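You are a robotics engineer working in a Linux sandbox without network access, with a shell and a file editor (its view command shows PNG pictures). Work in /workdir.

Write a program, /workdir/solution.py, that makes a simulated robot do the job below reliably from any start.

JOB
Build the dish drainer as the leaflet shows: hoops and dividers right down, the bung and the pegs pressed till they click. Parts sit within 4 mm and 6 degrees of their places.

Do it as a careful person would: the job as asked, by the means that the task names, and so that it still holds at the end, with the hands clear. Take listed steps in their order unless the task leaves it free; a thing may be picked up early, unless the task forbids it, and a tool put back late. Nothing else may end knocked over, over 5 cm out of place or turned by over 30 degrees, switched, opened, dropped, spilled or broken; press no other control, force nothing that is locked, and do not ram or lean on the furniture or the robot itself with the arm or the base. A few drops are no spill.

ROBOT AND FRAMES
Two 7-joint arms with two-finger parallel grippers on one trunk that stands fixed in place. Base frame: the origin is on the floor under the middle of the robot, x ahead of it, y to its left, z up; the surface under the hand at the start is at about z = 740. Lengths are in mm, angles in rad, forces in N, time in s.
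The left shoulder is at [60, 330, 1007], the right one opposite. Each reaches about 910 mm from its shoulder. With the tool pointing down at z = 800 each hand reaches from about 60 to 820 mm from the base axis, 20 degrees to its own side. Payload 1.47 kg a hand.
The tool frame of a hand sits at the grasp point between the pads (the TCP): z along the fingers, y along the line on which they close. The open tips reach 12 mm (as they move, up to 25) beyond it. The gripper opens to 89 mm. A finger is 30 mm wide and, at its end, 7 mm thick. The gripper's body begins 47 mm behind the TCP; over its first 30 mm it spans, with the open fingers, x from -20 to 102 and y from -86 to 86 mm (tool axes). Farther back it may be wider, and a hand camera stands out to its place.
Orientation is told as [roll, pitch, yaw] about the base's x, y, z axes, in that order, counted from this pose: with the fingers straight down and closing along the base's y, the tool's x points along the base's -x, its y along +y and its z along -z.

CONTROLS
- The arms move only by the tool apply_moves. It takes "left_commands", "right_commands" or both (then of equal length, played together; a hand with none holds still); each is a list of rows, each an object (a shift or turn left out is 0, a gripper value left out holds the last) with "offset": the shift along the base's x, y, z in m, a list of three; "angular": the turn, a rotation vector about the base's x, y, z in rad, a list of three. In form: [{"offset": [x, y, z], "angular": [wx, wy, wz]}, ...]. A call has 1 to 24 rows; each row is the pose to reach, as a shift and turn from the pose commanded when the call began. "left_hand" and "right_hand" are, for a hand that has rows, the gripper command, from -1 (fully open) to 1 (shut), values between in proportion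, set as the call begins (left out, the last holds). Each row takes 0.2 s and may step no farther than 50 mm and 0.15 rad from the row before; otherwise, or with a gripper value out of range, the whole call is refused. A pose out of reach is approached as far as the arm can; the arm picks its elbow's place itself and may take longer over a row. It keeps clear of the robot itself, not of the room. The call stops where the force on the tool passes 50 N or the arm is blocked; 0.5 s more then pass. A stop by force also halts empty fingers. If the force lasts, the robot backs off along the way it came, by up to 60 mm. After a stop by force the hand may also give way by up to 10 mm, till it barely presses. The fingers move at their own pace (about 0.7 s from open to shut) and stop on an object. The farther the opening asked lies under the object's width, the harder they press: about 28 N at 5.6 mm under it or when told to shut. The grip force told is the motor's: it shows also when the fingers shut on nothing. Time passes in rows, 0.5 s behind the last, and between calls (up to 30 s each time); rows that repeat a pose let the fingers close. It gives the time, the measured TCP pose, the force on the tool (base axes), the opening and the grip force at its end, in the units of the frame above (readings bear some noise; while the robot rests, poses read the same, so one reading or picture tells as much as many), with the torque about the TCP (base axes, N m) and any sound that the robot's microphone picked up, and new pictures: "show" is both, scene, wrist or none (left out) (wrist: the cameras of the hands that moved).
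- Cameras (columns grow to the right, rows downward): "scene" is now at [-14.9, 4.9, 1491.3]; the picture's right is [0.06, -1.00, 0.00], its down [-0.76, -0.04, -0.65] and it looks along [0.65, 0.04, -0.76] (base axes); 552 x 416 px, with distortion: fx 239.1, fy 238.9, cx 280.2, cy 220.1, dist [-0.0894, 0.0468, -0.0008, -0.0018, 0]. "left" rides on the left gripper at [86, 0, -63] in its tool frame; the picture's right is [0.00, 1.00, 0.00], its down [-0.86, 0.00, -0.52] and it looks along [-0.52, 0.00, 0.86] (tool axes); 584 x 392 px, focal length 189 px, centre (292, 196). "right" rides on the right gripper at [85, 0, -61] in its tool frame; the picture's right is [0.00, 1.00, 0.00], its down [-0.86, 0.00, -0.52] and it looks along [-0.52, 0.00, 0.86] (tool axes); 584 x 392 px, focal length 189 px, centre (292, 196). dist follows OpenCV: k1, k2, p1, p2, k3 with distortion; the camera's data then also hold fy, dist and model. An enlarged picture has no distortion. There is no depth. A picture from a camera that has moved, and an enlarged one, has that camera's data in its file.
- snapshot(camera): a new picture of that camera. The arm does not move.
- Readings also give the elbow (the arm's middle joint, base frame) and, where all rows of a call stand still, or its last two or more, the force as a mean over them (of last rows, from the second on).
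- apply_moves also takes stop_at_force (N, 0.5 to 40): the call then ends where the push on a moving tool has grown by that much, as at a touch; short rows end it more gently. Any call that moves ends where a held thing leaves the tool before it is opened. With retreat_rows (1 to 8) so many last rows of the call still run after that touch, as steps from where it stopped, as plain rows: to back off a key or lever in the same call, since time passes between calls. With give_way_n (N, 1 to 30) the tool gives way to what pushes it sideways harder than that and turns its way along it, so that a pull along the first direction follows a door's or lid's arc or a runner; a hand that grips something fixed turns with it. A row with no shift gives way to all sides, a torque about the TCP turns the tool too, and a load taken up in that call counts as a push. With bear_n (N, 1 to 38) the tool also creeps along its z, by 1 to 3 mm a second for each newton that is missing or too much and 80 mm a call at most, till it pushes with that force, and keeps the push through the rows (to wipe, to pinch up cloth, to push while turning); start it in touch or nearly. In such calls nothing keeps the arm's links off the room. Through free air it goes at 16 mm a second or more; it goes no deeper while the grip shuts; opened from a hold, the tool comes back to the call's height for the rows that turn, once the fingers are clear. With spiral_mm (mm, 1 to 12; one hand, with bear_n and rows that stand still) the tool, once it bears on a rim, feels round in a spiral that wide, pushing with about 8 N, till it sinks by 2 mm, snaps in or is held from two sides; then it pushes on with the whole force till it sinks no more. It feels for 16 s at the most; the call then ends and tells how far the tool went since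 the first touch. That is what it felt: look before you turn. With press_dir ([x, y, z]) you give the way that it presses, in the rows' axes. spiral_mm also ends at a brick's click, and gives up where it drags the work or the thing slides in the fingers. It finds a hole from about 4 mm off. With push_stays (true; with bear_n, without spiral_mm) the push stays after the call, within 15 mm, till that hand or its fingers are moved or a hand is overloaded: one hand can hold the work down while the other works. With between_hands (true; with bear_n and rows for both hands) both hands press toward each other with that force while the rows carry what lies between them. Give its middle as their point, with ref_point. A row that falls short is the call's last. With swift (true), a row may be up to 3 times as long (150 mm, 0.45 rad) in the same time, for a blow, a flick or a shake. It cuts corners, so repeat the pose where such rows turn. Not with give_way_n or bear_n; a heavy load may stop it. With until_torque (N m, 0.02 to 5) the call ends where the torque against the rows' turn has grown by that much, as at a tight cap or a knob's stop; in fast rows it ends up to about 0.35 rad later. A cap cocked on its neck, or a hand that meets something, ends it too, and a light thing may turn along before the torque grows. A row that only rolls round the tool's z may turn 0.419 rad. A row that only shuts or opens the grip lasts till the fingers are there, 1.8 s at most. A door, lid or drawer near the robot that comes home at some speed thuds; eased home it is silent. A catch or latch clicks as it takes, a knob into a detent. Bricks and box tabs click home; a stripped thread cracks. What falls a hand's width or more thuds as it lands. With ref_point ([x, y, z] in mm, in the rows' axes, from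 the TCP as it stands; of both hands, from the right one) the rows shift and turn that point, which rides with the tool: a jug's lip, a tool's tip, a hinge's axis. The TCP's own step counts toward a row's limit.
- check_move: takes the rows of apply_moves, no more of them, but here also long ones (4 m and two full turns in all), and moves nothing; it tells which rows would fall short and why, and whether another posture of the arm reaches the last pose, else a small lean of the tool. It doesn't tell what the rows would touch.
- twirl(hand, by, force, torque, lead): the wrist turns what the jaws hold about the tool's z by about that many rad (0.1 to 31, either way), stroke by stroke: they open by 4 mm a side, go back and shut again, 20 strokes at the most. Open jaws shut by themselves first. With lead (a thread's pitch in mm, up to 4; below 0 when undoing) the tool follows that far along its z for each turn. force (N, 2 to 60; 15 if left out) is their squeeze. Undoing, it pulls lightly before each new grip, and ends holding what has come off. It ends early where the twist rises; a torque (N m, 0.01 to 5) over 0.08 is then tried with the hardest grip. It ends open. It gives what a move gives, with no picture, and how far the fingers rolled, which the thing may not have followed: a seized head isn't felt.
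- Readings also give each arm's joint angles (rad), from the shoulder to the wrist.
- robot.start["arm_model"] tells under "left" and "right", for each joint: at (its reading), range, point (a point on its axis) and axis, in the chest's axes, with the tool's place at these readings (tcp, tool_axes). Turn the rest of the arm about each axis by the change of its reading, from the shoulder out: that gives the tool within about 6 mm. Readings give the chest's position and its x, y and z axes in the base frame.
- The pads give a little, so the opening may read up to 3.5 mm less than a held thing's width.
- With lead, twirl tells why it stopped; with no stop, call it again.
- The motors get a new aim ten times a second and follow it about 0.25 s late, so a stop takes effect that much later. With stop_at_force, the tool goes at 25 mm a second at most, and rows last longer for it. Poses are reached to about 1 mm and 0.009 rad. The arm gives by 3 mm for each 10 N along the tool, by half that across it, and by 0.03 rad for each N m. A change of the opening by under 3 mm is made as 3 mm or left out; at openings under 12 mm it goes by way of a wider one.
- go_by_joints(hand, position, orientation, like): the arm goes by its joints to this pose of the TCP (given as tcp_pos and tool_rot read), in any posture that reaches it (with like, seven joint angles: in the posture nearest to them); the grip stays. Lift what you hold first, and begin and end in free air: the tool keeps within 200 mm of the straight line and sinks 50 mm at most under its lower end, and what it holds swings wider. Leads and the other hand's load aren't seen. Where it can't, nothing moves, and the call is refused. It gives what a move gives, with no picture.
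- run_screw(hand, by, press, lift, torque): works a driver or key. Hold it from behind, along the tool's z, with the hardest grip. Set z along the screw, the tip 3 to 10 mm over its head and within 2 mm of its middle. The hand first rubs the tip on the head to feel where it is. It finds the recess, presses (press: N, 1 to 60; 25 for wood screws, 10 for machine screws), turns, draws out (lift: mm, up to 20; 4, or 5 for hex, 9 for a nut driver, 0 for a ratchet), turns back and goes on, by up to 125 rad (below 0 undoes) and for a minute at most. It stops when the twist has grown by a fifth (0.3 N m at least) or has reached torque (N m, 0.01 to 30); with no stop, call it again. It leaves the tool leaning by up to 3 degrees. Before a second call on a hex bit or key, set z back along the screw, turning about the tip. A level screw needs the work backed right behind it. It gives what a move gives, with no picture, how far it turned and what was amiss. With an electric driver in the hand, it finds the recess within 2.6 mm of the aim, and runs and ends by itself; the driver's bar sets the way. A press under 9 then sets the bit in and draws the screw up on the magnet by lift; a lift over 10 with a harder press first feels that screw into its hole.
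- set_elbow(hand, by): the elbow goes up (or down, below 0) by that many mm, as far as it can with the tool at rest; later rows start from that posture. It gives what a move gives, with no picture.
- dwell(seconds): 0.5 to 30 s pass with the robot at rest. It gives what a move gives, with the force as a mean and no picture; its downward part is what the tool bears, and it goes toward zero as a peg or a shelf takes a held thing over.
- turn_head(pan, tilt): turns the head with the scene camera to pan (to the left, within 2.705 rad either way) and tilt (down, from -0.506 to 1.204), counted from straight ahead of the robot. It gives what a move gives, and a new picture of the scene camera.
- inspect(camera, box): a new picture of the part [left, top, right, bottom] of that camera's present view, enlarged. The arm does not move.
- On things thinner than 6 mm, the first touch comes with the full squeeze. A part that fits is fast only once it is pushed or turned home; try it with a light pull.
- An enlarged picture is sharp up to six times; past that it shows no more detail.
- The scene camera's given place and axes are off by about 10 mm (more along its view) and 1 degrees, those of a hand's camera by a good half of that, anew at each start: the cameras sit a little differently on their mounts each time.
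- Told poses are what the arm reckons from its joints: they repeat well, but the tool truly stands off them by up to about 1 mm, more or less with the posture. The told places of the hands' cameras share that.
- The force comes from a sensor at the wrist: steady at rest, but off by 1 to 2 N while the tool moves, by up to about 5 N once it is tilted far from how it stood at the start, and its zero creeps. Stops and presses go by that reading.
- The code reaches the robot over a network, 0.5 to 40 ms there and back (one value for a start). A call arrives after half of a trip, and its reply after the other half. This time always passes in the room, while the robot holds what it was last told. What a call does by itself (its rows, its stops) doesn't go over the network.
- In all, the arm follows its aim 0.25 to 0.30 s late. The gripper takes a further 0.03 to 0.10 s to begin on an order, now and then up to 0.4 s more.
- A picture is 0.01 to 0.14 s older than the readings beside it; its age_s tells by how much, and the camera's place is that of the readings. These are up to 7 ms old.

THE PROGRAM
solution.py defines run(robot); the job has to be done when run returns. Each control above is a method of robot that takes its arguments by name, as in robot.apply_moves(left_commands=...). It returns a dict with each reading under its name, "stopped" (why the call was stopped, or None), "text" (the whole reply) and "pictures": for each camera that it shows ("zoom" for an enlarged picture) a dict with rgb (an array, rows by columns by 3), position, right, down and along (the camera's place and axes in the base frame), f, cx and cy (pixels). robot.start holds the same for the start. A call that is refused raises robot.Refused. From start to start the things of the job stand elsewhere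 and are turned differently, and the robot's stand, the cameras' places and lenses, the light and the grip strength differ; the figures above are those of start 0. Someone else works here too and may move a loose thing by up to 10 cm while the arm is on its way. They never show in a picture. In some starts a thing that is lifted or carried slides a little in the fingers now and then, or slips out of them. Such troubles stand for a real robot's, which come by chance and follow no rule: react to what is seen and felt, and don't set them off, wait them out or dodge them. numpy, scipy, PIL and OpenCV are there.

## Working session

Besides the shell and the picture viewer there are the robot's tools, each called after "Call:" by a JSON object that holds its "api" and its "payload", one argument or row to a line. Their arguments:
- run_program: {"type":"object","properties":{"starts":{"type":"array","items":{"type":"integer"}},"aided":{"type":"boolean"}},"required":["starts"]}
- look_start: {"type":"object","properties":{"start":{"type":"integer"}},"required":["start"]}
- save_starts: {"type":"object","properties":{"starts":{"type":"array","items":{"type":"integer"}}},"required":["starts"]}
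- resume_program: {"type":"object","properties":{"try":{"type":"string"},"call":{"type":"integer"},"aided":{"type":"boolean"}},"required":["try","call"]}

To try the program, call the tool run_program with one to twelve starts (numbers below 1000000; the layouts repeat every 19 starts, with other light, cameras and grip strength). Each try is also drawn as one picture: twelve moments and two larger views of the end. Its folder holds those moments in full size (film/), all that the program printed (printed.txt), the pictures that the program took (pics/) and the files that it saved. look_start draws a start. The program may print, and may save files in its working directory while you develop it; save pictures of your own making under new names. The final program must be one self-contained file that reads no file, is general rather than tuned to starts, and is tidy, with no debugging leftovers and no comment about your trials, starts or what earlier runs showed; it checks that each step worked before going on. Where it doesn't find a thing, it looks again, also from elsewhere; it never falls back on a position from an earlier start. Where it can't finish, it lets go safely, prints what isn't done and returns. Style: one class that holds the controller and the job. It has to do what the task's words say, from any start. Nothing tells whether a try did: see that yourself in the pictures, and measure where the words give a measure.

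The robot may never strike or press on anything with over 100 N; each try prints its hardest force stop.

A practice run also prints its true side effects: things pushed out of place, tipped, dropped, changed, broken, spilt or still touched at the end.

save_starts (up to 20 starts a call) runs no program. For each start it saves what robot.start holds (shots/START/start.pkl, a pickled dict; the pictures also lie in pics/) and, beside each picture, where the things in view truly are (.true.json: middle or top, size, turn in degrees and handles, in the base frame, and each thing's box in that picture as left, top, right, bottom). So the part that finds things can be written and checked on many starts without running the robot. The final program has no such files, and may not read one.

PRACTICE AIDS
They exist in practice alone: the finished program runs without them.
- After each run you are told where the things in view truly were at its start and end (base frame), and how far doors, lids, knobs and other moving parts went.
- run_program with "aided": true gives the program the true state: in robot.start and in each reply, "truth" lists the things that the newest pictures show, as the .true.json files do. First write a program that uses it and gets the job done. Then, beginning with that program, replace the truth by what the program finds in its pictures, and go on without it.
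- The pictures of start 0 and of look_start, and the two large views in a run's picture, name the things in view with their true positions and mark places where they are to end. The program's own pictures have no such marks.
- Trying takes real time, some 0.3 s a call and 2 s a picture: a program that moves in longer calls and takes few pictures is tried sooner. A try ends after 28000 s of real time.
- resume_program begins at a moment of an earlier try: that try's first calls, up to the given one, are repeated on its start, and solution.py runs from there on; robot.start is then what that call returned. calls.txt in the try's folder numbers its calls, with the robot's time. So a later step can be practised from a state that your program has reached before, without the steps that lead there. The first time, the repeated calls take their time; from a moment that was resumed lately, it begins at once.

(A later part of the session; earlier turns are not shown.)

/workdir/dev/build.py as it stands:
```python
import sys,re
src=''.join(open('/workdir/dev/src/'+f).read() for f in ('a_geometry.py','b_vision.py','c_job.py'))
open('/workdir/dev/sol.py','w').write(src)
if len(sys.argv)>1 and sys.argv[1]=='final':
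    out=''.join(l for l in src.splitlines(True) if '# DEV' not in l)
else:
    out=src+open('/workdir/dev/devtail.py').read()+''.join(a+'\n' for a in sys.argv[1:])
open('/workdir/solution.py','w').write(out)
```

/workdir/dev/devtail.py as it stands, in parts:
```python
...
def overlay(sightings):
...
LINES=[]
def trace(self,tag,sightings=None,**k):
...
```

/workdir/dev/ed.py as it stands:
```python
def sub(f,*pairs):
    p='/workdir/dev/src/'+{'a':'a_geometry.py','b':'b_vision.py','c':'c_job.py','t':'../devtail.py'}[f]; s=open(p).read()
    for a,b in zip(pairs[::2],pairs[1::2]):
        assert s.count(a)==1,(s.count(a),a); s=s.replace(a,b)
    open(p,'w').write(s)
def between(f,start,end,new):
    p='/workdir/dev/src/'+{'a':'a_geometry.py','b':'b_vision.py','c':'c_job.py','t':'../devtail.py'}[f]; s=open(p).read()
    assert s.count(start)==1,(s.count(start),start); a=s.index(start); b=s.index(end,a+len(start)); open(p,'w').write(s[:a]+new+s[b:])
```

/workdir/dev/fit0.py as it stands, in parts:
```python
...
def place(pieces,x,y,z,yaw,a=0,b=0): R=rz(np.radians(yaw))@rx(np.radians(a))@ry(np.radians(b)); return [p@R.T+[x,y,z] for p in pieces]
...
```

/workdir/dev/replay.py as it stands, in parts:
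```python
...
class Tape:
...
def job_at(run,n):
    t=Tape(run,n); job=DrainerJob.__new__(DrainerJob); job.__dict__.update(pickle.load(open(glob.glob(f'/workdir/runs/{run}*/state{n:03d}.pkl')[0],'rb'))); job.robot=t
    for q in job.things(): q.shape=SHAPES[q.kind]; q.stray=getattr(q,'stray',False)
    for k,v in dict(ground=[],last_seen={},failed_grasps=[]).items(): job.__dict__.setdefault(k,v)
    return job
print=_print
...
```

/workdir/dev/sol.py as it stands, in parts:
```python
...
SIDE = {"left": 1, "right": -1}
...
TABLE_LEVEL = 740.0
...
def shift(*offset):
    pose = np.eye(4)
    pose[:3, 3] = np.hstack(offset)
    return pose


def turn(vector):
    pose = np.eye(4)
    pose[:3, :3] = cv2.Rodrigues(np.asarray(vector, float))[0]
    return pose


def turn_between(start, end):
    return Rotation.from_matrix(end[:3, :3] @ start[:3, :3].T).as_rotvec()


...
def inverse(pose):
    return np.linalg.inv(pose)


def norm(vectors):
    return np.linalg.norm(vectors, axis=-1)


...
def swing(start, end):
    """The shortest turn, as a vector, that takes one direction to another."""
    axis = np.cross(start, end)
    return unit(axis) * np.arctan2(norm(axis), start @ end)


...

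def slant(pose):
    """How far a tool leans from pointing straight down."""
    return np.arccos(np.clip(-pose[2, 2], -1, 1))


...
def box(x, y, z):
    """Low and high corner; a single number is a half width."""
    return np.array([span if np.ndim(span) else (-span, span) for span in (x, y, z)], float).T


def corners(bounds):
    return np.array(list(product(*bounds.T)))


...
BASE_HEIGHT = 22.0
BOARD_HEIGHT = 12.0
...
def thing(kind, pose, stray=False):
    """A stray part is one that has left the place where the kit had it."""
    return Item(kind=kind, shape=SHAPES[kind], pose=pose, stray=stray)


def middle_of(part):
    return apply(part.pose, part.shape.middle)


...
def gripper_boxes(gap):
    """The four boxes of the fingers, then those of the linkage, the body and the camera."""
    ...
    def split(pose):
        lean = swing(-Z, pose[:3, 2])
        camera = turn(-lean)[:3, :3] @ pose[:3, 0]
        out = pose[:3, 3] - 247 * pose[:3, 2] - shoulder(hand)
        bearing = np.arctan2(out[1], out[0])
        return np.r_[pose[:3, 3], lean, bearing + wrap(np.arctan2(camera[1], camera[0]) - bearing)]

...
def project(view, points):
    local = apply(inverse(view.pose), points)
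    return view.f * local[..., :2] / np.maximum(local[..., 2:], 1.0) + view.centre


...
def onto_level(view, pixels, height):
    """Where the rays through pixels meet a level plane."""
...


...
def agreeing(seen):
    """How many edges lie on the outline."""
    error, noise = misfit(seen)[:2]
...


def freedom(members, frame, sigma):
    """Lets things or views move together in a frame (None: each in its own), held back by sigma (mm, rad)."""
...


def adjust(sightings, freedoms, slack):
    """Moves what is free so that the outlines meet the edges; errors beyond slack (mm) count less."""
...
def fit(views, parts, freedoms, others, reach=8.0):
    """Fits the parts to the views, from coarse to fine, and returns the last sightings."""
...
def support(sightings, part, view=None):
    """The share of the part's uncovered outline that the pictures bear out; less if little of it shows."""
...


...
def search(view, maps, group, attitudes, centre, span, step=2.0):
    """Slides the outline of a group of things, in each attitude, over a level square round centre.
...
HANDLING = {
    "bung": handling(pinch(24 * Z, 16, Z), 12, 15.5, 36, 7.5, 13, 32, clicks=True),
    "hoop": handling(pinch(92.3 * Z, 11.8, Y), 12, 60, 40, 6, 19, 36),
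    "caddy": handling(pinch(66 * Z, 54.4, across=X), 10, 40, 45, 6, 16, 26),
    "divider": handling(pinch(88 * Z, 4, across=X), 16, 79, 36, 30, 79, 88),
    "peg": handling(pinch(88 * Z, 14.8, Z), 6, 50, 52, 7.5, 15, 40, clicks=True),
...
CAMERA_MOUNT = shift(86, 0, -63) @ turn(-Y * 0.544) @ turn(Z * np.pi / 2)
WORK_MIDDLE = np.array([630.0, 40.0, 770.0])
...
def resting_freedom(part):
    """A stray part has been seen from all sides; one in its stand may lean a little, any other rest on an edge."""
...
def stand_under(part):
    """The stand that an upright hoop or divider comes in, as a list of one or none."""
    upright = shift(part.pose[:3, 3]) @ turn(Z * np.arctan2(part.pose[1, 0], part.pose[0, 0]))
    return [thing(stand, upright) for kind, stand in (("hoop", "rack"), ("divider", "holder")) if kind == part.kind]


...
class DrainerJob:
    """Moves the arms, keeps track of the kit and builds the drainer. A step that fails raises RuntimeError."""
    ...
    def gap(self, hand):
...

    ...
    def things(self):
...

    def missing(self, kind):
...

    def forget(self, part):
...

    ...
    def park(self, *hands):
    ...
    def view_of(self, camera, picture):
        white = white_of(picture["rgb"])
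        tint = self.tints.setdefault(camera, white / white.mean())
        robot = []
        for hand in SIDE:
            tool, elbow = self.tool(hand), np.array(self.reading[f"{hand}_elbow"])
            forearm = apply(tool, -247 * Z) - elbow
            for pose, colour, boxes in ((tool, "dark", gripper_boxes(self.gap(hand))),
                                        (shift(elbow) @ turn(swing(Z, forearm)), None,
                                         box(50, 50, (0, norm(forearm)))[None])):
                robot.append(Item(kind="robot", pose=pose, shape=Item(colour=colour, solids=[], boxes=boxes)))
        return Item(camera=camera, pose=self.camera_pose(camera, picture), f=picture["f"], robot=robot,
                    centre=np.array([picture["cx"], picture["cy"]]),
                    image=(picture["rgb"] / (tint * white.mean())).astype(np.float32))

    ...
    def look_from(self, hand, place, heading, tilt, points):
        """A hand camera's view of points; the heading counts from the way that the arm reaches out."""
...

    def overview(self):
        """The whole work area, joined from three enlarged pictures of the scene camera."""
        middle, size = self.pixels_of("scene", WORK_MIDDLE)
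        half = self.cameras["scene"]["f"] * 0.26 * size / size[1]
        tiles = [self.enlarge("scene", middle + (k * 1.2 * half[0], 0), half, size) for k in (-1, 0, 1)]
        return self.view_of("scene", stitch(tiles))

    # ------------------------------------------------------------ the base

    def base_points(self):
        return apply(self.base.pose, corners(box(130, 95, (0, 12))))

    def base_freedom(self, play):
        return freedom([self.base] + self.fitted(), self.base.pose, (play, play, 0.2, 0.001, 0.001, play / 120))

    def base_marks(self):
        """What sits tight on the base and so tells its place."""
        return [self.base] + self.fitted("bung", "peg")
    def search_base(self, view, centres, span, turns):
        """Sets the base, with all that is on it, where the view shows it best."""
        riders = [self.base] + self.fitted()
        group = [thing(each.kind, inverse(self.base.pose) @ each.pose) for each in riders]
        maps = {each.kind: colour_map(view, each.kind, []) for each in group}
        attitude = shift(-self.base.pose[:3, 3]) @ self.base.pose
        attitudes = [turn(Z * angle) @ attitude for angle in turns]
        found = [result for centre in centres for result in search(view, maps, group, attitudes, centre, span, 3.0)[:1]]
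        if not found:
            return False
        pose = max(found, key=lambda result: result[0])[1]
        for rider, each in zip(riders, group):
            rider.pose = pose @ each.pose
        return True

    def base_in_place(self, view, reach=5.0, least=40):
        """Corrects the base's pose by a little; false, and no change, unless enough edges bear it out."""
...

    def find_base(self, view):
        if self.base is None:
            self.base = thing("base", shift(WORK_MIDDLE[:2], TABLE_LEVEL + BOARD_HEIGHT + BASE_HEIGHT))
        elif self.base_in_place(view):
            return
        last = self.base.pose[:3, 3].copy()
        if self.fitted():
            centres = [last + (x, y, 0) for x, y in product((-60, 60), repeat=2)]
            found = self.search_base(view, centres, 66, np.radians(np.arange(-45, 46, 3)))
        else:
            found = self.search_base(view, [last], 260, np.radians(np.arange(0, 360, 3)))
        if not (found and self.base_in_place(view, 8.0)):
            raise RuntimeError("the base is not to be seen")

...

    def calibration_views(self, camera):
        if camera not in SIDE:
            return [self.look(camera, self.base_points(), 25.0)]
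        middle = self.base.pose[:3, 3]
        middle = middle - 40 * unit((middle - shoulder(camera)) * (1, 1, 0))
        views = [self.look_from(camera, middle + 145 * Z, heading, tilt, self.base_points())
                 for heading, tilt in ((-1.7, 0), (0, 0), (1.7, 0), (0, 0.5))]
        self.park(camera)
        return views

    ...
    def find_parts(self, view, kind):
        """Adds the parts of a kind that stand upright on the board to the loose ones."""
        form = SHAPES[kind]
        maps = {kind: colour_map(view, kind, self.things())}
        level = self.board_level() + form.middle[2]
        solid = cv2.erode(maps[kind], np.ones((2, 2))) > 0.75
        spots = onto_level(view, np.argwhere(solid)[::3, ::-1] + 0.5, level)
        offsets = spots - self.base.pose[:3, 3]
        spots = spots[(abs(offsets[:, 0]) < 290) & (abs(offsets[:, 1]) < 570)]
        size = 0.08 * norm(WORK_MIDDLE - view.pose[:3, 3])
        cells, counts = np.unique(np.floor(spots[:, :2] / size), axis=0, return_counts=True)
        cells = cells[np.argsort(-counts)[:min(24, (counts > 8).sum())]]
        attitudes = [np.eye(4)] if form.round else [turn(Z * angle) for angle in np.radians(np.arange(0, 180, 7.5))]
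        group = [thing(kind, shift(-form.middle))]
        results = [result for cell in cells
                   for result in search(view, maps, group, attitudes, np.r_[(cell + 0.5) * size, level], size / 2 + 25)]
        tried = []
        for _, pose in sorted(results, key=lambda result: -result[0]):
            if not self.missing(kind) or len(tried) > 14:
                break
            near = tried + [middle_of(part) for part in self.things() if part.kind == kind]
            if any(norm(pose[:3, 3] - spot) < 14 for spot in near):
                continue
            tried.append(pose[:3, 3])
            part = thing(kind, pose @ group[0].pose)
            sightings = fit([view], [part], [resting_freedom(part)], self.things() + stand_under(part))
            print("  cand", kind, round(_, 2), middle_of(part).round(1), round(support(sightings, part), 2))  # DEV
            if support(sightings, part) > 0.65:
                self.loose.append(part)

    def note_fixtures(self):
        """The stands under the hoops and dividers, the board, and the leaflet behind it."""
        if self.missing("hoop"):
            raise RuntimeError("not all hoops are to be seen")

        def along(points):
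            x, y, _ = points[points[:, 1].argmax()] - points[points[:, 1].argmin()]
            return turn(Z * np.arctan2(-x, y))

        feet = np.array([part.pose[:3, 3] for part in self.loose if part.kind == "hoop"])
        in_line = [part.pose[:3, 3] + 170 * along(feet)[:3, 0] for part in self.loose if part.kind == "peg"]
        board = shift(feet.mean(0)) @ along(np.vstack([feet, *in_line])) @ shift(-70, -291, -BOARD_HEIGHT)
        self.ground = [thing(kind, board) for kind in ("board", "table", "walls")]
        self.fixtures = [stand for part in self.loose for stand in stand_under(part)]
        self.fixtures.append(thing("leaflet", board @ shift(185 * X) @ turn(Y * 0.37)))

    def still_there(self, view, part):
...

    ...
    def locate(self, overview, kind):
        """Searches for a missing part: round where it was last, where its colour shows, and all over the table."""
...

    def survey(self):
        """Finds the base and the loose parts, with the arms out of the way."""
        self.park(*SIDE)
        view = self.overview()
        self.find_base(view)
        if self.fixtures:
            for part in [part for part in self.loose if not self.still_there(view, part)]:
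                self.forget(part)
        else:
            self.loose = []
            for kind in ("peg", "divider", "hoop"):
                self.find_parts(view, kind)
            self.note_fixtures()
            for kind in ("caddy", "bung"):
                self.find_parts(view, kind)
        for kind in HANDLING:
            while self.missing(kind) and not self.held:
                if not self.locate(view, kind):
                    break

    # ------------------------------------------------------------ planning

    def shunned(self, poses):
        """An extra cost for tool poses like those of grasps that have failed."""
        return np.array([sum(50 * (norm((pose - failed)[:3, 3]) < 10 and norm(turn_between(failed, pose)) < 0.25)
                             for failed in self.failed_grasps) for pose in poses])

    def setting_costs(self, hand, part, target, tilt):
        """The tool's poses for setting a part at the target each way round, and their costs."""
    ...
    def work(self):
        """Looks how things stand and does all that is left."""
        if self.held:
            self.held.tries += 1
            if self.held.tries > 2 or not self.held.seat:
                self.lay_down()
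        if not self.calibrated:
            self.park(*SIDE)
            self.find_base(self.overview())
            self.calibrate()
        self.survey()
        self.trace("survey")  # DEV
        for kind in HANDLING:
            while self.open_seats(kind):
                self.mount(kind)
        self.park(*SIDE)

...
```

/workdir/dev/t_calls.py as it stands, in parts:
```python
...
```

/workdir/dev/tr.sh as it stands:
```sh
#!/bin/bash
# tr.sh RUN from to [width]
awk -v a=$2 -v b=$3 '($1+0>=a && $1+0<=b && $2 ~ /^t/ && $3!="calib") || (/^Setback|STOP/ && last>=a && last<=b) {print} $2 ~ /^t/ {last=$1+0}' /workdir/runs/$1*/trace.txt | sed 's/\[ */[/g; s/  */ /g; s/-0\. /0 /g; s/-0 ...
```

View /tmp/v/m.jpg

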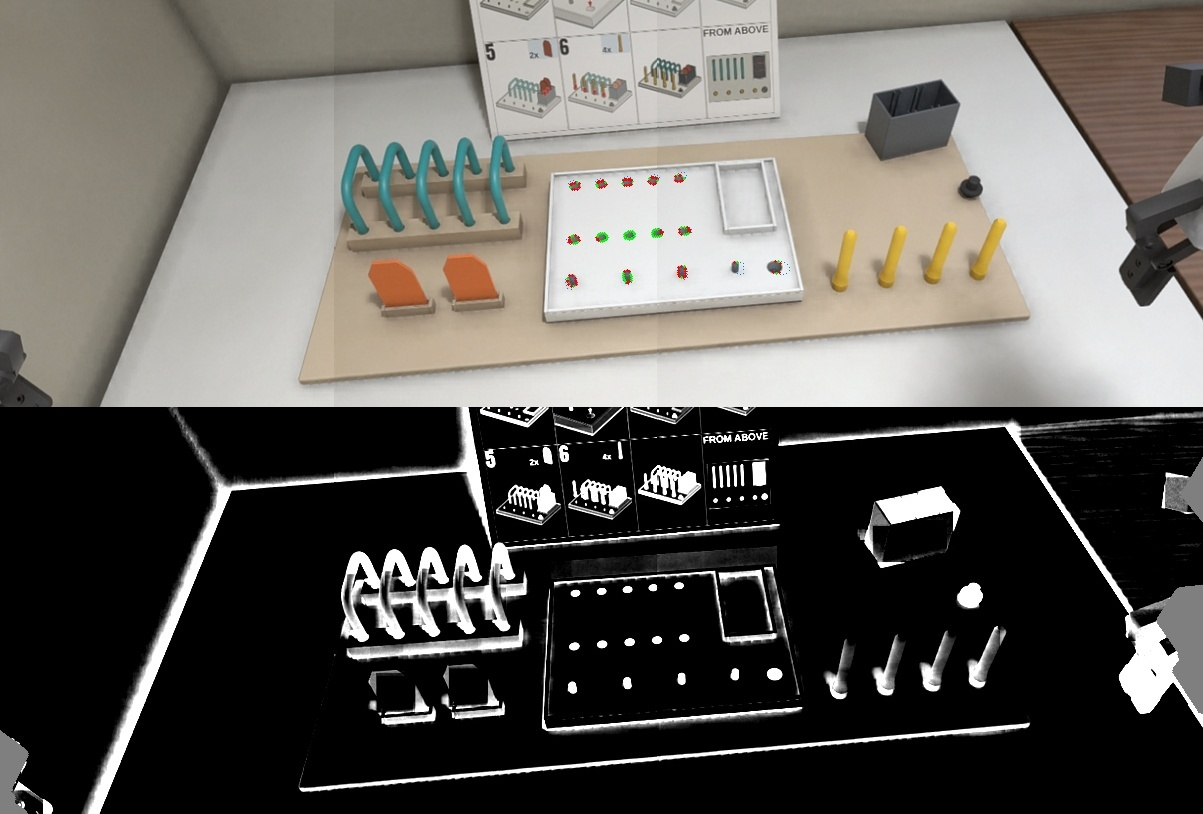

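```bash
cd /workdir/dev && cat > t_mounts.py <<'EOF'
exec(open('/workdir/dev/replay.py').read().split("if __name__")[0])
seen=set()
for d in sorted(glob.glob('/workdir/runs/0[12]*_*'))[::-1]:
    s=d.split('start')[1]; f=sorted(glob.glob(d+'/state*.pkl'))
    if not f or s in seen: continue
    try: m=pickle.load(open(f[0],'rb'))['mounts']
    except Exception as e: continue
    seen.add(s)
    print(s.rjust(3),*[f'{c[0]} {(inverse(CAMERA_MOUNT if c in SIDE else np.eye(4))@m[c])[:3,3].round().astype(int)}{np.degrees(turn_between(np.eye(4),inverse(CAMERA_MOUNT if c in SIDE else np.eye(4))@m[c]))}' for c in m])
EOF
python3 t_mounts.py; bash tr.sh 023_start51 25 215 200
```

```text
 51 l [2 0 1][ 0.4 -0.5  0.1] r [  3   2 -15][ 0.3 -0.3 -0.2] s [ 4  3 13][-0.1  0.3  0.7]
 49 l [ 3  1 11][ 0.2  0.  -0.3] r [  0  -3 -10][ 0.1  0.5 -0.2] s [ 2  7 17][ 0.6 -0.3 -0.2]
 48 l [ 1  2 -4][ 0.  -0.3  0.3] r [-1  3  4][ 0.6 -0.3 -0.3] s [2 6 4][ 1.2 -0.8  0.3]
 50 l [ 8  3 -9][0.1 0.1 0.1] r [1 7 7][0.4 0.1 0.2] s [-2  1 11][ 0.3  0.3 -0.4]
 47 l [ 2 -4  4][-0.1 -0.   0.5] r [ 1  2 11][-0.1 -0.4  0. ] s [-2  1  2][ 0.4 -0.2 -0.3]
 41 l [-3 -3 -8][ 0.2  0.7 -0.3] r [ 0 -3 -9][ 0.4 -0.   0.2] s [-4 -6  2][ 0.1 -0.1  0.5]
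 40 l [ 0  1 -7][-0.9 -0.6 -0.6] r [2 2 3][-0.1  0.2  0.5] s [-2  1  7][ 0.3  0.9 -0.4]
 39 l [ 4 -4 -2][-0.1 -0.  -0.5] r [-5 -2  9][-0.5  0.3 -0.1] s [ -6  -2 -11][0.5 0.6 0.4]
 38 l [ -3   0 -14][ 0.   0.2 -0. ] r [-1  0  0][0.  0.4 0.2] s [ 7  7 -7][ 0.6  0.2 -0.1]
 46 l [ 1 -1 -7][0.3 0.4 0.6] r [-5 -3 -4][ 0.2  0.1 -0.4] s [  2  -2 -11][-0.1 -0.   0.1]
 43 l [-4  2 12][0.  0.3 0.1] r [2 0 5][-0.   0.7 -0.2] s [  3  -1 -12][ 0.7 -0.2 -1.2]
 45 l [1 0 1][-0.1 -0.6 -0.1] r [-2 -1 -2][ 0.5  0.3 -0.3] s [-16  -3  -1][0.7 0.  0.1]
 44 l [ 0 -2 -6][ 0.  -0.2  0.2] r [4 1 7][ 0.1 -0.3 -0.1] s [-8  1 -5][-0.1 -0.2 -0.1]
 28 l [ 0 -5 -5][-0.4  0.6  0.4] r [-5  3  6][ 0.2 -0.3 -0.3] s [  0   4 -15][-0.   0.3  0.6]
 23 l [0 2 5][0.7 0.3 0.8] r [ -2  -1 -10][-0.3  0.  -0.1] s [  3   8 -15][-0.1  0.2  0.5]
31 t50 survey base [594.3 65.6 773.8] -106.0 cad[719 -234 791] bun[614 -234 767] n13
31 t50 plan bung right tilt 0 cost 20 q4 1.84 q7 -0.4
36 t58 look r:bun 0/0 s:bun 46/46 at [614.9 -234.1 766.7] d [0.4 -0.3 -0.1] up [0 0 100.]
Setback: the bung is not where it was.
41 t62 locate
55 t88 stray r:bun 10/36 r:bun 0/0 r:bun 0/0 s:bun 0/0 at [772.9 -210.5 751.6] d [29.5 84.7 -20.3] up [-14. -85. 51.] foot 736.2 TRUE [615. -234. 767.] tilt 0
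68 t114 stray r:bun 0/76 r:bun 0/39 r:bun 0/0 s:bun 0/0 at [813. -209.4 768.1] d [33.9 -55.2 -3.8] up [57. 29. -77.] foot 752.7 TRUE [615. -234. 767.] tilt 0
81 t139 stray r:bun 0/0 r:bun 0/0 r:bun 0/0 s:bun 0/0 at [819.6 -120.2 836.3] d [48.3 140. 64.4] up [0. -52. -86.] foot 820.3 TRUE [615. -234. 767.] tilt 0
94 t165 stray r:bun 0/65 r:bun 6/35 r:bun 0/0 s:bun 14/67 at [396.5 -230.4 767.1] d [22.8 -3.7 -4.7] up [28. 89. -36.] foot 753.5 TRUE [615. -234. 767.] tilt 0
107 t191 stray r:bun 9/38 r:bun 0/0 r:bun 1/27 s:bun 13/25 at [483.5 -302.7 756.3] d [8.2 54.3 -15.5] up [9. -68. 73.] foot 739.9 TRUE [615. -234. 767.] tilt 0
120 t216 stray l:bun 0/0 l:bun 0/0 l:bun 0/0 s:bun 0/0 at [801.4 280.5 753.2] d [22.8 131.8 -18.6] up [-45. -79. -41.] foot 740.0 TRUE [615. -234. 767.] tilt 0
133 t243 stray l:bun 0/0 l:bun 0/0 l:bun 0/0 s:bun 0/0 at [9. -30.5 880.1] d [-206.8 -133.3 108.3] up [40. 86. -32.] foot 866.2 TRUE [615. -234. 767.] tilt 0
146 t269 stray l:bun 0/0 l:bun 0/0 l:bun 0/0 s:bun 0/0 at [856.5 588.3 859.6] d [72.6 213.8 87.8] up [-7. 74. 66.] foot 843.7 TRUE [615. -234. 767.] tilt 0
159 t297 stray l:bun 0/0 l:bun 0/0 l:bun 0/0 s:bun 11/60 at [589.1 644.4 804. ] d [106.5 157.7 32.2] up [-20. 96. -21.] foot 789.6 TRUE [615. -234. 767.] tilt 0
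172 t322 stray l:bun 0/0 l:bun 0/0 l:bun 0/0 s:bun 11/67 at [825.9 639.5 805.3] d [101.1 151.8 33.5] up [3. -94. 34.] foot 789.6 TRUE [615. -234. 767.] tilt 0
185 t348 stray l:bun 0/0 l:bun 0/0 l:bun 0/0 s:bun 11/69 at [631.9 636.6 809. ] d [95.6 138.6 37.2] up [-87. -48. -13.] foot 794.3 TRUE [615. -234. 767.] tilt 0
185 t348 survey base [594.2 65.6 773.8] -106.0 cad[719 -234 791] n12
Setback: no loose bung is to be seen.
188 t348 locate
201 t373 stray r:bun 0/0 r:bun 0/0 r:bun 0/0 s:bun 12/32 at [942.7 -284.9 792.6] d [198.2 8.1 20.8] up [-95. -25. 16.] foot 777.0 TRUE [615. -234. 767.] tilt 0
214 t399 stray r:bun 0/4 r:bun 15/64 r:bun 0/0 s:bun 0/24 at [812.6 -170.8 758.7] d [33.6 -18.4 -13.1] up [-98. 14. -17.] foot 744.2 TRUE [615. -234. 767.] tilt 0
```

```bash
cd /workdir/dev && cat > e5.py <<'EOF'
from ed import *
sub('c','''            for pose, colour, boxes in ((tool, "dark", gripper_boxes(self.gap(hand))),
                                        (shift(elbow) @ turn(swing(Z, forearm)), None,
                                         box(50, 50, (0, norm(forearm)))[None])):
                robot.append(Item(kind="robot", pose=pose, shape=Item(colour=colour, solids=[], boxes=boxes)))
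''','''            gripper = Item(colour="dark", solids=[], boxes=gripper_boxes(self.gap(hand))[:8 if hand == camera else None])
            arm = Item(colour=None, solids=[], boxes=box(50, 50, (0, norm(forearm)))[None])
            robot += [Item(kind="robot", pose=tool, shape=gripper),
                      Item(kind="robot", pose=shift(elbow) @ turn(swing(Z, forearm)), shape=arm)]
''',
'''    # ------------------------------------------------------------ the base

''','''    def wide_views(self):
        """The overview, and after it, for as long as more are asked for, each hand's view from high up."""
        self.park(*SIDE)
        yield self.overview()
        for hand in SIDE:
            middle = WORK_MIDDLE + 130 * SIDE[hand] * Y
            yield self.look_from(hand, middle + (-110, 0, 260), 0.0, 0.3, middle + corners(box(170, 300, 1)))

    # ------------------------------------------------------------ the base

''')
between('c','''    def find_base(self, view):''','''    def calibration_views(''','''    def follow_base(self, view):
        """Finds the base again, even if it has been moved."""
        if self.base_in_place(view):
            return
        centres = [self.base.pose[:3, 3] + (x, y, 0) for x, y in product((-60, 60), repeat=2)]
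        self.search_base(view, centres, 66, np.radians(np.arange(-45, 46, 3)))
        if not self.base_in_place(view, 8.0):
            raise RuntimeError("the base is not to be seen")

    def sight_base(self, view, span, turns):
        """Fits the empty base to a view whose camera may sit well off its told place. None if it doesn't show."""
        reckoned = self.base.pose
        ray = reckoned[:3, 3] - view.pose[:3, 3]
        self.search_base(view, [reckoned[:3, 3] + share * ray for share in (0, -0.045, 0.045)], span, turns)
        loosely = freedom([self.base], self.base.pose, (15, 15, 15, 0.015, 0.015, 0.05))
        seen, = fit([view], [self.base], [loosely], [])
        self.trace("calib", [seen])  # DEV
        shown = support([seen], self.base) > 0.6
        seen.pose, self.base.pose = self.base.pose, reckoned
        return seen if shown else None

    def find_base(self):
        """Sets the base where the line of sight to it meets the level of its deck."""
        deck = TABLE_LEVEL + BOARD_HEIGHT + BASE_HEIGHT
        self.base = thing("base", shift(WORK_MIDDLE[:2], deck))
        for view in self.wide_views():
            seen = self.sight_base(view, 260, np.radians(np.arange(0, 360, 3)))
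            if seen:
                self.base.pose = upright(seen.pose, onto_level(view, project(view, seen.pose[None, :3, 3]), deck)[0])
                return
        raise RuntimeError("the base is not to be seen")

    def calibrate(self):
        """Finds how the cameras truly sit, from views of the base's holes and studs."""
        self.find_base()
        sightings, freedoms = [], []
        for camera in ("left", "right", "scene"):
            own = [self.sight_base(view, 48, np.radians([-4, -2, 0, 2, 4])) for view in self.calibration_views(camera)]
            own = [seen for seen in own if seen]
            if len(own) < (3 if camera in SIDE else 1):
                raise RuntimeError(f"the {camera} camera doesn't see the base well")
            sigma = (6, 6, 9, 0.012, 0.012, 0.012) if camera in SIDE else (10, 10, 20, 0.02, 0.02, 0.02)
            freedoms.append(freedom([seen.view for seen in own], None, sigma))
            sightings += own
        plays = [freedom([seen.view], None, (0.5, 0.5, 0.5, 0.002, 0.002, 0.002)) for seen in sightings]
        all_free = freedoms + plays + [freedom([self.base], self.base.pose, (30, 30, 3, 0.001, 0.001, 0.05))]
        for slack in (30.0, 3.0, 1.0):
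            adjust(sightings, all_free, slack)
        print("plays", [round(float(norm(free.moved[:3])), 1) for free in plays])  # DEV
        if max(norm(free.moved[:3]) for free in plays) > 3.0:
            raise RuntimeError("the views of the base don't agree")
        for free in freedoms:
            camera = free.members[0].camera
            self.mounts[camera] = self.mounts[camera] @ shift(free.moved[:3]) @ turn(free.moved[3:])
        self.calibrated = True

''')
sub('c','''        found = [result for centre in centres for result in search(view, maps, group, attitudes, centre, span, 3.0)[:1]]
        if not found:
            return False
        pose = max(found, key=lambda result: result[0])[1]
        for rider, each in zip(riders, group):
            rider.pose = pose @ each.pose
        return True
''','''        found = [result for centre in centres for result in search(view, maps, group, attitudes, centre, span, 3.0)[:1]]
        _, pose = max(found, key=lambda result: result[0], default=(0, self.base.pose))
        for rider, each in zip(riders, group):
            rider.pose = pose @ each.pose
''',
'''        if not self.calibrated:
            self.park(*SIDE)
            self.find_base(self.overview())
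            self.calibrate()
''','''        if not self.calibrated:
            self.calibrate()
''',
'''    upright = shift(part.pose[:3, 3]) @ turn(Z * np.arctan2(part.pose[1, 0], part.pose[0, 0]))
    return [thing(stand, upright) for kind, stand in (("hoop", "rack"), ("divider", "holder")) if kind == part.kind]
''','''    pose = upright(part.pose, part.pose[:3, 3])
    return [thing(stand, pose) for kind, stand in (("hoop", "rack"), ("divider", "holder")) if kind == part.kind]
''',
'''        if self.missing("hoop"):
            raise RuntimeError("not all hoops are to be seen")
''','''        if self.missing("hoop") > 2:
            raise RuntimeError("the hoops are not to be seen")
''')
sub('a','''def slant(pose):''','''def upright(pose, position):
    """A level pose at a position, with the heading of the given one."""
    return shift(position) @ turn(Z * np.arctan2(pose[1, 0], pose[0, 0]))


def slant(pose):''')
between('c','''    def survey(self):''','''    # ------------------------------------------------------------ planning''','''    def take_stock(self):
        """Finds the kit as it is laid out."""
        self.loose = []
        for view in self.wide_views():
            for kind in ("peg", "divider", "hoop"):
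                self.find_parts(view, kind)
            if not any(map(self.missing, ("peg", "divider", "hoop"))):
                break
        self.note_fixtures()

    def survey(self):
        """Finds the base and the loose parts, with the arms out of the way."""
        self.park(*SIDE)
        view = self.overview()
        self.follow_base(view)
        if self.fixtures:
            for part in [part for part in self.loose if not self.still_there(view, part)]:
                self.forget(part)
        else:
            self.take_stock(view)
        for kind in HANDLING:
            while self.missing(kind) and not self.held:
                if not self.locate(view, kind):
                    break

''')
between('c','''    def take_stock(self):''','''    def survey(''','''    def take_stock(self, overview):
        """Finds the kit as it is laid out."""
        self.loose, in_stands = [], ("peg", "divider", "hoop")
        for view in self.wide_views(overview):
            for kind in in_stands:
                self.find_parts(view, kind)
            if not any(map(self.missing, in_stands)):
                break
        self.note_fixtures()
        for kind in ("caddy", "bung"):
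            self.find_parts(overview, kind)

''')
sub('c','''    def wide_views(self):''','''    def wide_views(self, overview):''','''        self.park(*SIDE)
        yield self.overview()
''','''        yield overview
''','''        for view in self.wide_views():
            seen =''','''        for view in self.wide_views(self.overview()):
            seen =''',
'''        """The whole work area, joined from three enlarged pictures of the scene camera."""
''','''        """The whole work area with the arms out of the way, joined from three enlarged pictures."""
        self.park(*SIDE)
''',
'''        """Finds the base and the loose parts, with the arms out of the way."""
        self.park(*SIDE)
''','''        """Finds the base and the loose parts."""
''')
EOF
python3 e5.py && python3 build.py && cat > t_cal2.py <<'EOF'
# replays calibration + survey from tapes, ignoring small differences in the calls
exec(open('/workdir/dev/replay.py').read().split("if __name__")[0])
for run in sys.argv[1:]:
    t=Tape(run); t.verbose=0; j=DrainerJob(t); t0=time.time(); LINES.clear()
    try:
        j.calibrate(); t1=time.time(); j.survey()
    except (End,RuntimeError) as e: print('  ',e); t1=t0
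    m=j.mounts
    print(run,j.base.pose[:3,3],len(j.loose),*[f'{c[0]} {(inverse(CAMERA_MOUNT if c in SIDE else np.eye(4))@m[c])[:3,3].round().astype(int)}' for c in m],'%.0f+%.0fs'%(t1-t0,time.time()-t1),' '.join(l.split()[-1] for l in LINES if 'calib' in l))
EOF
python3 t_cal2.py 023_start52 023_start51 023_start49 021_start38 020_start43 020_start46 021_start39
```

```text
   tape ends/diverges at 6: go_by_joints vs inspect
023_start52 [573.4 -33.2 774. ] 0 l [0 0 0] r [0 0 0] s [0 0 0] 0+2s 230/231
plays [0.6, 0.2, 0.5, 0.4, 0.3, 0.3, 0.5, 0.3, 0.0]
  cand peg 0.82 [ 481.  -129.4  803.3] 1.0
  cand peg 0.8 [ 479.6 -187.4  803.3] 1.0
  cand peg 0.76 [ 478.3 -245.4  803.3] 1.0
  cand peg 0.75 [ 476.8 -303.4  803.3] 1.0
  cand divider 0.6 [508.8 379.7 799.8] 1.0
  cand divider 0.59 [506.8 300.1 799.8] 0.98
  cand hoop 0.61 [661.2 271.3 800.8] 0.98
  cand hoop 0.6 [665.3 442.8 800.8] 0.95
  cand hoop 0.58 [663.5 357.3 800.8] 0.94
  cand hoop 0.57 [664.3 399.8 800.8] 1.0
  cand hoop 0.55 [662.2 314.2 800.8] 1.0
  cand caddy 0.62 [ 718.4 -233.8  790.7] 0.98
  cand bung 0.59 [ 614.3 -233.7  766.7] 0.97
023_start51 [594.1  65.8 773.8] 13 l [2 0 1] r [  3   2 -14] s [ 4  2 13] 2+1s 234/234 303/303 401/401 371/375 337/339 318/318 369/369 328/328 301/301 329/329
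plays [0.4, 0.2, 0.2, 0.2, 0.3, 0.2, 0.3, 0.2, 0.0]
  cand peg 0.83 [559.3 -45.1 803.8] 1.0
  cand peg 0.79 [ 559.5 -103.   803.8] 1.0
  cand peg 0.78 [ 559.2 -218.9  803.8] 1.0
  cand peg 0.73 [ 559.1 -161.   803.8] 1.0
  cand divider 0.59 [575.  384.5 800.3] 1.0
  cand divider 0.59 [575.1 464.4 800.3] 1.0
  cand hoop 0.62 [730.6 445.5 801.3] 0.91
  cand hoop 0.62 [730.5 402.5 801.3] 0.96
  cand hoop 0.61 [730.6 531.5 801.3] 0.94
  cand hoop 0.59 [730.4 488.4 801.3] 1.0
  cand hoop 0.58 [730.1 359.4 801.3] 1.0
  cand caddy 0.67 [701.8 -93.3 792.6] 0.99
  cand bung 0.48 [ 625.1 -203.5  767.7] 0.97
023_start49 [650.  154.6 774.3] 13 l [ 3  1 11] r [  0  -3 -10] s [ 2  7 17] 2+1s 219/219 313/314 392/392 398/402 333/333 300/300 330/330 337/337 315/315 324/324
plays [0.2, 0.3, 0.2, 0.2, 0.3, 0.2, 0.3, 0.1, 0.0]
  cand peg 0.82 [ 512.4 -272.   803.5] 1.0
  cand peg 0.82 [ 512.3 -214.   803.5] 1.0
  cand peg 0.8 [511.4 -98.  803.5] 1.0
  cand peg 0.74 [ 512.  -156.1  803.5] 1.0
  cand divider 0.6 [524.2 412.1 800. ] 0.72
  cand divider 0.59 [524.5 332.  800. ] 0.72
  cand hoop 0.65 [678.9 436.6 801. ] 0.92
  cand hoop 0.64 [678.4 479.4 801. ] 1.0
  cand hoop 0.62 [678.9 393.6 801.1] 0.97
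  cand hoop 0.61 [679.5 307.5 801. ] 0.97
  cand hoop 0.6 [679.2 350.6 801. ] 1.0
  cand caddy 0.56 [ 592.2 -233.7  791.7] 0.99
  cand bung 0.58 [ 703.8 -247.   767.1] 0.94
021_start38 [587.8  59.2 774. ] 13 l [ -3   0 -14] r [-1  0 -1] s [ 7  7 -7] 3+1s 225/225 318/320 364/364 329/329 336/336 411/411 353/353 324/324 297/297 326/326
plays [0.2, 0.2, 0.3, 0.3, 0.1, 0.2, 0.3, 0.1, 0.0]
  cand peg 0.79 [ 486.7 -214.2  803.6] 1.0
  cand peg 0.79 [ 486.4 -272.1  803.6] 1.0
  cand peg 0.75 [ 486.2 -330.   803.6] 1.0
  cand peg 0.75 [ 486.9 -156.2  803.6] 1.0
  cand divider 0.54 [504.2 353.7 800.1] 1.0
  cand divider 0.54 [503.8 273.8 800.1] 1.0
  cand hoop 0.63 [659.4 420.  801.1] 0.97
  cand hoop 0.6 [658.8 248.1 801.1] 1.0
  cand hoop 0.59 [659.3 377.  801.1] 0.97
  cand hoop 0.57 [659.2 334.1 801.1] 0.99
  cand hoop 0.57 [659.  291.1 801.1] 1.0
  cand caddy 0.52 [ 696.3 -190.2  791.3] 0.97
  cand bung 0.66 [ 593.1 -292.4  767.2] 0.97
020_start43 [628.   53.2 774.1] 13 l [-4  2 12] r [2 0 5] s [  3  -1 -12] 2+1s 232/232 380/380 350/351 336/341 362/362 356/356 282/291 340/340 324/324 338/340
plays [0.8, 0.4, 0.6, 0.2, 0.6, 0.4, 0.8, 0.5, 0.0]
  cand peg 0.8 [ 495.4 -226.7  803.3] 1.0
  cand peg 0.79 [ 493.7 -342.8  803.3] 1.0
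  cand peg 0.78 [ 494.5 -284.7  803.3] 1.0
  cand peg 0.78 [ 492.8 -400.7  803.3] 1.0
  cand divider 0.6 [516.6 203.3 799.8] 1.0
  cand divider 0.59 [517.8 283.3 799.8] 1.0
  cand hoop 0.6 [672.5 219.  800.8] 1.0
  cand hoop 0.56 [673.8 347.9 800.8] 0.98
  cand hoop 0.56 [671.7 176.  800.8] 1.0
  cand hoop 0.54 [673.  262.  800.8] 0.99
  cand hoop 0.53 [673.7 305.  800.8] 1.0
  cand caddy 0.48 [ 631.5 -471.1  792.7] 0.92
  cand bung 0.47 [ 613.2 -336.6  767.5] 0.97
020_start46 [632.2 -46.7 773.8] 13 l [ 1  0 -7] r [-5 -3 -4] s [  3  -2 -11] 2+1s 224/224 373/373 366/367 323/323 319/320 365/366 334/334 327/327 348/348 331/331
plays [0.2, 0.2, 0.5, 0.5, 0.3, 0.1, 0.4, 0.3, 0.0]
  cand peg 0.86 [ 591.3 -123.3  803.5] 1.0
  cand peg 0.8 [ 592.1 -181.3  803.5] 1.0
  cand peg 0.78 [ 593.2 -297.3  803.5] 1.0
  cand peg 0.7 [ 592.6 -239.3  803.5] 1.0
  cand divider 0.61 [601.8 306.9 800. ] 1.0
  cand divider 0.59 [601.1 386.9 800. ] 1.0
  cand hoop 0.63 [755.2 455.4 801. ] 0.96
  cand hoop 0.61 [756.  412.4 801. ] 0.97
  cand hoop 0.6 [757.1 283.3 801. ] 1.0
  cand hoop 0.56 [756.3 369.4 801. ] 0.99
  cand hoop 0.54 [756.8 326.4 801. ] 1.0
  cand caddy 0.62 [ 831.2 -231.6  790.3] 0.99
  cand bung 0.56 [ 694.1 -235.7  767.3] 0.86
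021_start39 [679.4  77.6 774. ] 13 l [ 4 -5 -2] r [-5 -2  9] s [ -6  -2 -11] 2+1s 219/219 317/318 390/391 379/381 338/338 348/348 318/318 363/363 344/345 326/326
```

```bash
cd /workdir/dev && grep -h "cand divider" ../runs/02[0-3]*/trace.txt | awk '{print $NF}' | tr '\n' ' '; echo; grep "cand divider" ../runs/021_start38/trace.txt; cat > t_div.py <<'EOF'
exec(open('/workdir/dev/replay.py').read().split("if __name__")[0])
j=job_at('021_start38',31); t=j.robot; t.n=28; v=j.overview()
P=[p for p in j.loose if p.kind=='divider']
S=[fit([v],[p],[resting_freedom(p)],j.things())[0] for p in P]
im=overlay(S); c=project(v,np.mean([middle_of(p) for p in P],0)).astype(int)
cv2.imwrite('/tmp/v/m.jpg',cv2.resize(im[c[1]-50:c[1]+50,c[0]-100:c[0]+100],None,fx=4,fy=4))
print([(agreeing(s),s.shown) for s in S])
EOF
python3 t_div.py
```

```text
1.0 1.0 1.0 1.0 1.0 0.72 1.0 1.0 1.0 1.0 0.72 0.78 0.98 0.98 0.71 0.71 1.0 1.0 1.0 1.0 0.71 0.71 1.0 1.0 1.0 0.98 
  cand divider 0.6 [524.  411.9 799.8] 1.0
  cand divider 0.6 [524.5 332.  799.8] 0.72
[(51, 51), (50, 50)]
```

View /tmp/v/m.jpg

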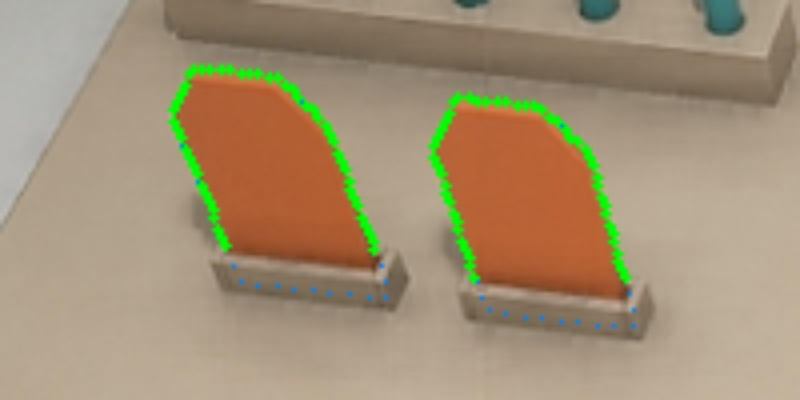

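```bash
cd /workdir/dev && python3 - <<'EOF'
from ed import *
sub('c','''            sightings = fit([view], [part], [resting_freedom(part)], self.things() + stand_under(part))
''','''            for reach in (8.0, 2.0):
                sightings = fit([view], [part], [resting_freedom(part)], self.things() + stand_under(part), reach)
''')
EOF
python3 build.py; bash tr.sh 023_start49 255 470 170 | grep -v "press\|line\|survey" | head -50; python3 t_calls.py 023_start49 452 460
```

```text
255 t362 look r:cad 202/228 s:cad 202/204 at [703.3 -93.5 792.1] d [1.5 -0.2 -0.5] up [-1. 0. 100.]
258 t367 grip p [700.6 -95.1 827.4] F [-0.1 -0.3 0.4] gap 54.8 g 28.1 
Setback: the caddy slipped out of the fingers.
268 t379 locate
282 t407 stray l:cad 0/0 l:cad 0/0 l:cad 0/0 s:cad 0/0 at [936.1 221. 848.7] d [104.2 95.9 76.3] up [3. -99. -14.] foot 787.7 TRUE [210. -370. 1046.] tilt 24
295 t436 stray l:cad 0/0 l:cad 0/0 l:cad 0/0 s:cad 59/96 at [936.2 482.5 866.2] d [82.2 183.6 93.8] up [-58. -1. -82.] foot 800.1 TRUE [210. -369. 1046.] tilt 23
Setback: no hand can get at a caddy.
Setback: no hand can get at a caddy.
Setback: no hand can get at a caddy.
Setback: no hand can get at a caddy.
Setback: no hand can get at a caddy.
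Setback: no hand can get at a caddy.
313 t436 plan peg left tilt 0 cost 6 q4 1.50 q7 -0.9
318 t451 look l:peg 70/79 s:peg 82/82 at [560.1 -45. 803.9] d [0.8 0. 0. ] up [0. 0 100.]
321 t456 grip p [560.1 -45.3 846.1] F [0.1 0.1 0.2] gap 14.8 g 27.8 
Setback: the peg slipped out of the fingers.
331 t467 locate
345 t493 stray l:peg 23/44 l:peg 77/77 l:peg 85/86 s:peg 96/96 at [566.6 85.7 825.4] d [65.5 -15.4 53.3] up [0 0 100.] foot 773.9 TRUE [567. 86. 825.] tilt 0
345 t493 plan peg left tilt 0 cost 6 q4 1.80 q7 0.2
350 t501 look l:peg 55/66 s:peg 96/96 at [566.7 86.2 825.3] d [0.1 0.5 -0.1] up [0 0. 100.] foot 773.8 TRUE [567. 86. 825.] tilt 0
353 t505 grip p [566.1 86.2 867.7] F [-0.3 0.1 0. ] gap 14.8 g 28.2 
358 t510 aim l:peg 59/66 l:bas 93/93 s:peg 72/72 s:bas 126/126 [0.4 -0.5 0.2][0 0. 0.] [0.3 0.3 -0.8] miss [1.1 0. -1.1] [0.3 -0.9 0.1]
361 t514 down h 6.4 p [578.6 273.2 873.3] F [-0.1 -0.2 -4.7] gap 14.8 g 27.5 
361 t514 down h 6.4 p [578.6 273.2 873.3] F [-0.1 -0.2 -4.7] gap 14.8 g 27.5 
372 t523 check l:peg 63/78 l:bas 24/24 s:peg 100/100 s:bas 102/102 miss [0 0.1 0.4] [0.7 -0.1 0. ]
372 t523 plan peg left tilt 0 cost 6 q4 1.25 q7 -0.9
376 t529 look l:peg 72/80 s:peg 82/82 at [559.9 -103. 803.9] d [0.5 0 0 ] up [0. 0 100.]
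379 t533 grip p [559.4 -102.3 846. ] F [0.1 0.1 0.3] gap 14.8 g 28.2 
Setback: the peg slipped out of the fingers.
389 t545 locate
403 t572 stray l:peg 29/55 l:peg 90/90 l:peg 101/102 s:peg 97/97 at [571.9 96.9 825.6] d [67.6 -15.1 53.3] up [0 0 100.] foot 774.1 TRUE [572. 97. 825.] tilt 0
403 t572 plan peg left tilt 0 cost 6 q4 1.80 q7 -1.4
408 t580 look l:peg 68/79 s:peg 87/87 at [571.8 97.1 825.5] d [-0.1 0.1 -0.1] up [0. 0 100.] foot 774.0 TRUE [572. 97. 825.] tilt 0
411 t584 grip p [571.9 97. 867.6] F [0.2 0.5 0.8] gap 14.8 g 28.5 
416 t589 aim l:peg 58/58 l:bas 33/33 s:peg 55/55 s:bas 94/97 [0.3 0 0.1][0. -0.1 -0.1] [0.2 0. 0.7] miss [-0.1 0 -0.4] [-0.1 0.1 -0.1]
418 t592 down h 6.9 p [579.5 208.3 874.2] F [0.6 0.5 -4.5] gap 14.8 g 28.0 
418 t592 down h 6.9 p [579.5 208.3 874.2] F [0.6 0.5 -4.5] gap 14.8 g 28.0 
430 t601 check l:peg 46/52 l:bas 0/0 s:peg 90/90 s:bas 74/74 miss [-0.4 0.2 -0.4] [-0.2 0.1 0. ]
430 t601 plan peg left tilt 8 cost 13 q4 1.20 q7 -0.6
434 t606 look l:peg 63/73 s:peg 89/89 at [559.9 -161.4 803.8] d [0.9 -0.5 0 ] up [0. 0 100.]
437 t610 grip p [559.4 -160.5 846. ] F [0. 0.3 0.3] gap 14.8 g 28.0 
442 t617 aim l:peg 48/50 l:bas 34/35 s:peg 54/54 s:bas 65/65 [0.4 0.1 0.1][0. 0.1 0 ] [0.3 0.1 0.2] miss [-0.3 0.1 -0.3] [0.2 0.2 -0.1]
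445 t620 down h 5.7 p [579.3 146.1 873.6] F [1.4 -0.2 -4.2] gap 14.8 g 27.7 
445 t620 down h 5.7 p [579.3 146.1 873.6] F [1.4 -0.2 -4.2] gap 14.8 g 27.7 
456 t629 check l:peg 55/64 l:bas 0/0 s:peg 89/89 s:bas 43/43 miss [0.2 -0.1 0 ] [-0.2 -0.5 0. ]
456 t629 plan peg right tilt 0 cost 5 q4 2.05 q7 -0.8
463 t640 look r:peg 80/82 s:peg 90/90 at [560. -219.4 803.8] d [1. -0.5 -0.1] up [0. 0 100.]
466 t644 grip p [560.4 -218.9 845.9] F [0.1 -0.3 -0.5] gap 14.8 g 27.4 
452 apply_moves left 2 [ 4. -2. 13.] {} [578.6, 145.9, 867.9] [-0.009, 0.143, 1.824] F [1.8, -0.3, -4.4] gap 14.8  
453 apply_moves left 1 [0. 0. 0.] {'left_hand': 0.4202247191011236} [578.8, 145.9, 868.0] [-0.007, 0.143, 1.824] F [0.0, 0.3, -0.2] gap 25.6  
454 apply_moves left 4 [ 0.  0. 52.] {} [578.5, 145.6, 923.1] [-0.009, 0.143, 1.824] F [0.3, -0.1, -0.2] gap 25.6  
455 inspect {'camera': 'left', 'box': [215, 159, 361, 257]}
456 inspect {'camera': 'scene', 'box': [228, 181, 320, 250]}
457 apply_moves right 1 [0. 0. 0.] {'right_hand': 0.21797752808988768} [219.9, -385.2, 1109.9] [-0.003, 0.002, 3.138] F [-0.1, 0.0, -0.7] gap 34.4  thud
458 apply_moves left 6 [ 0.  0. 67.] {} [578.9, 145.9, 989.8] [-0.007, 0.143, 1.824] F [-0.2, 0.3, -0.5] gap 25.6  thud
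459 go_by_joints left 0  {} [219.6, 384.8, 1109.8] [0.002, -0.002, -3.14] F [0.2, 0.1, -0.2] gap 25.6  
460 go_by_joints right 0  {} [558.6, -219.4, 989.7] [0.003, 0.003, -2.105] F [0.2, 0.0, -0.3] gap 34.4  
```

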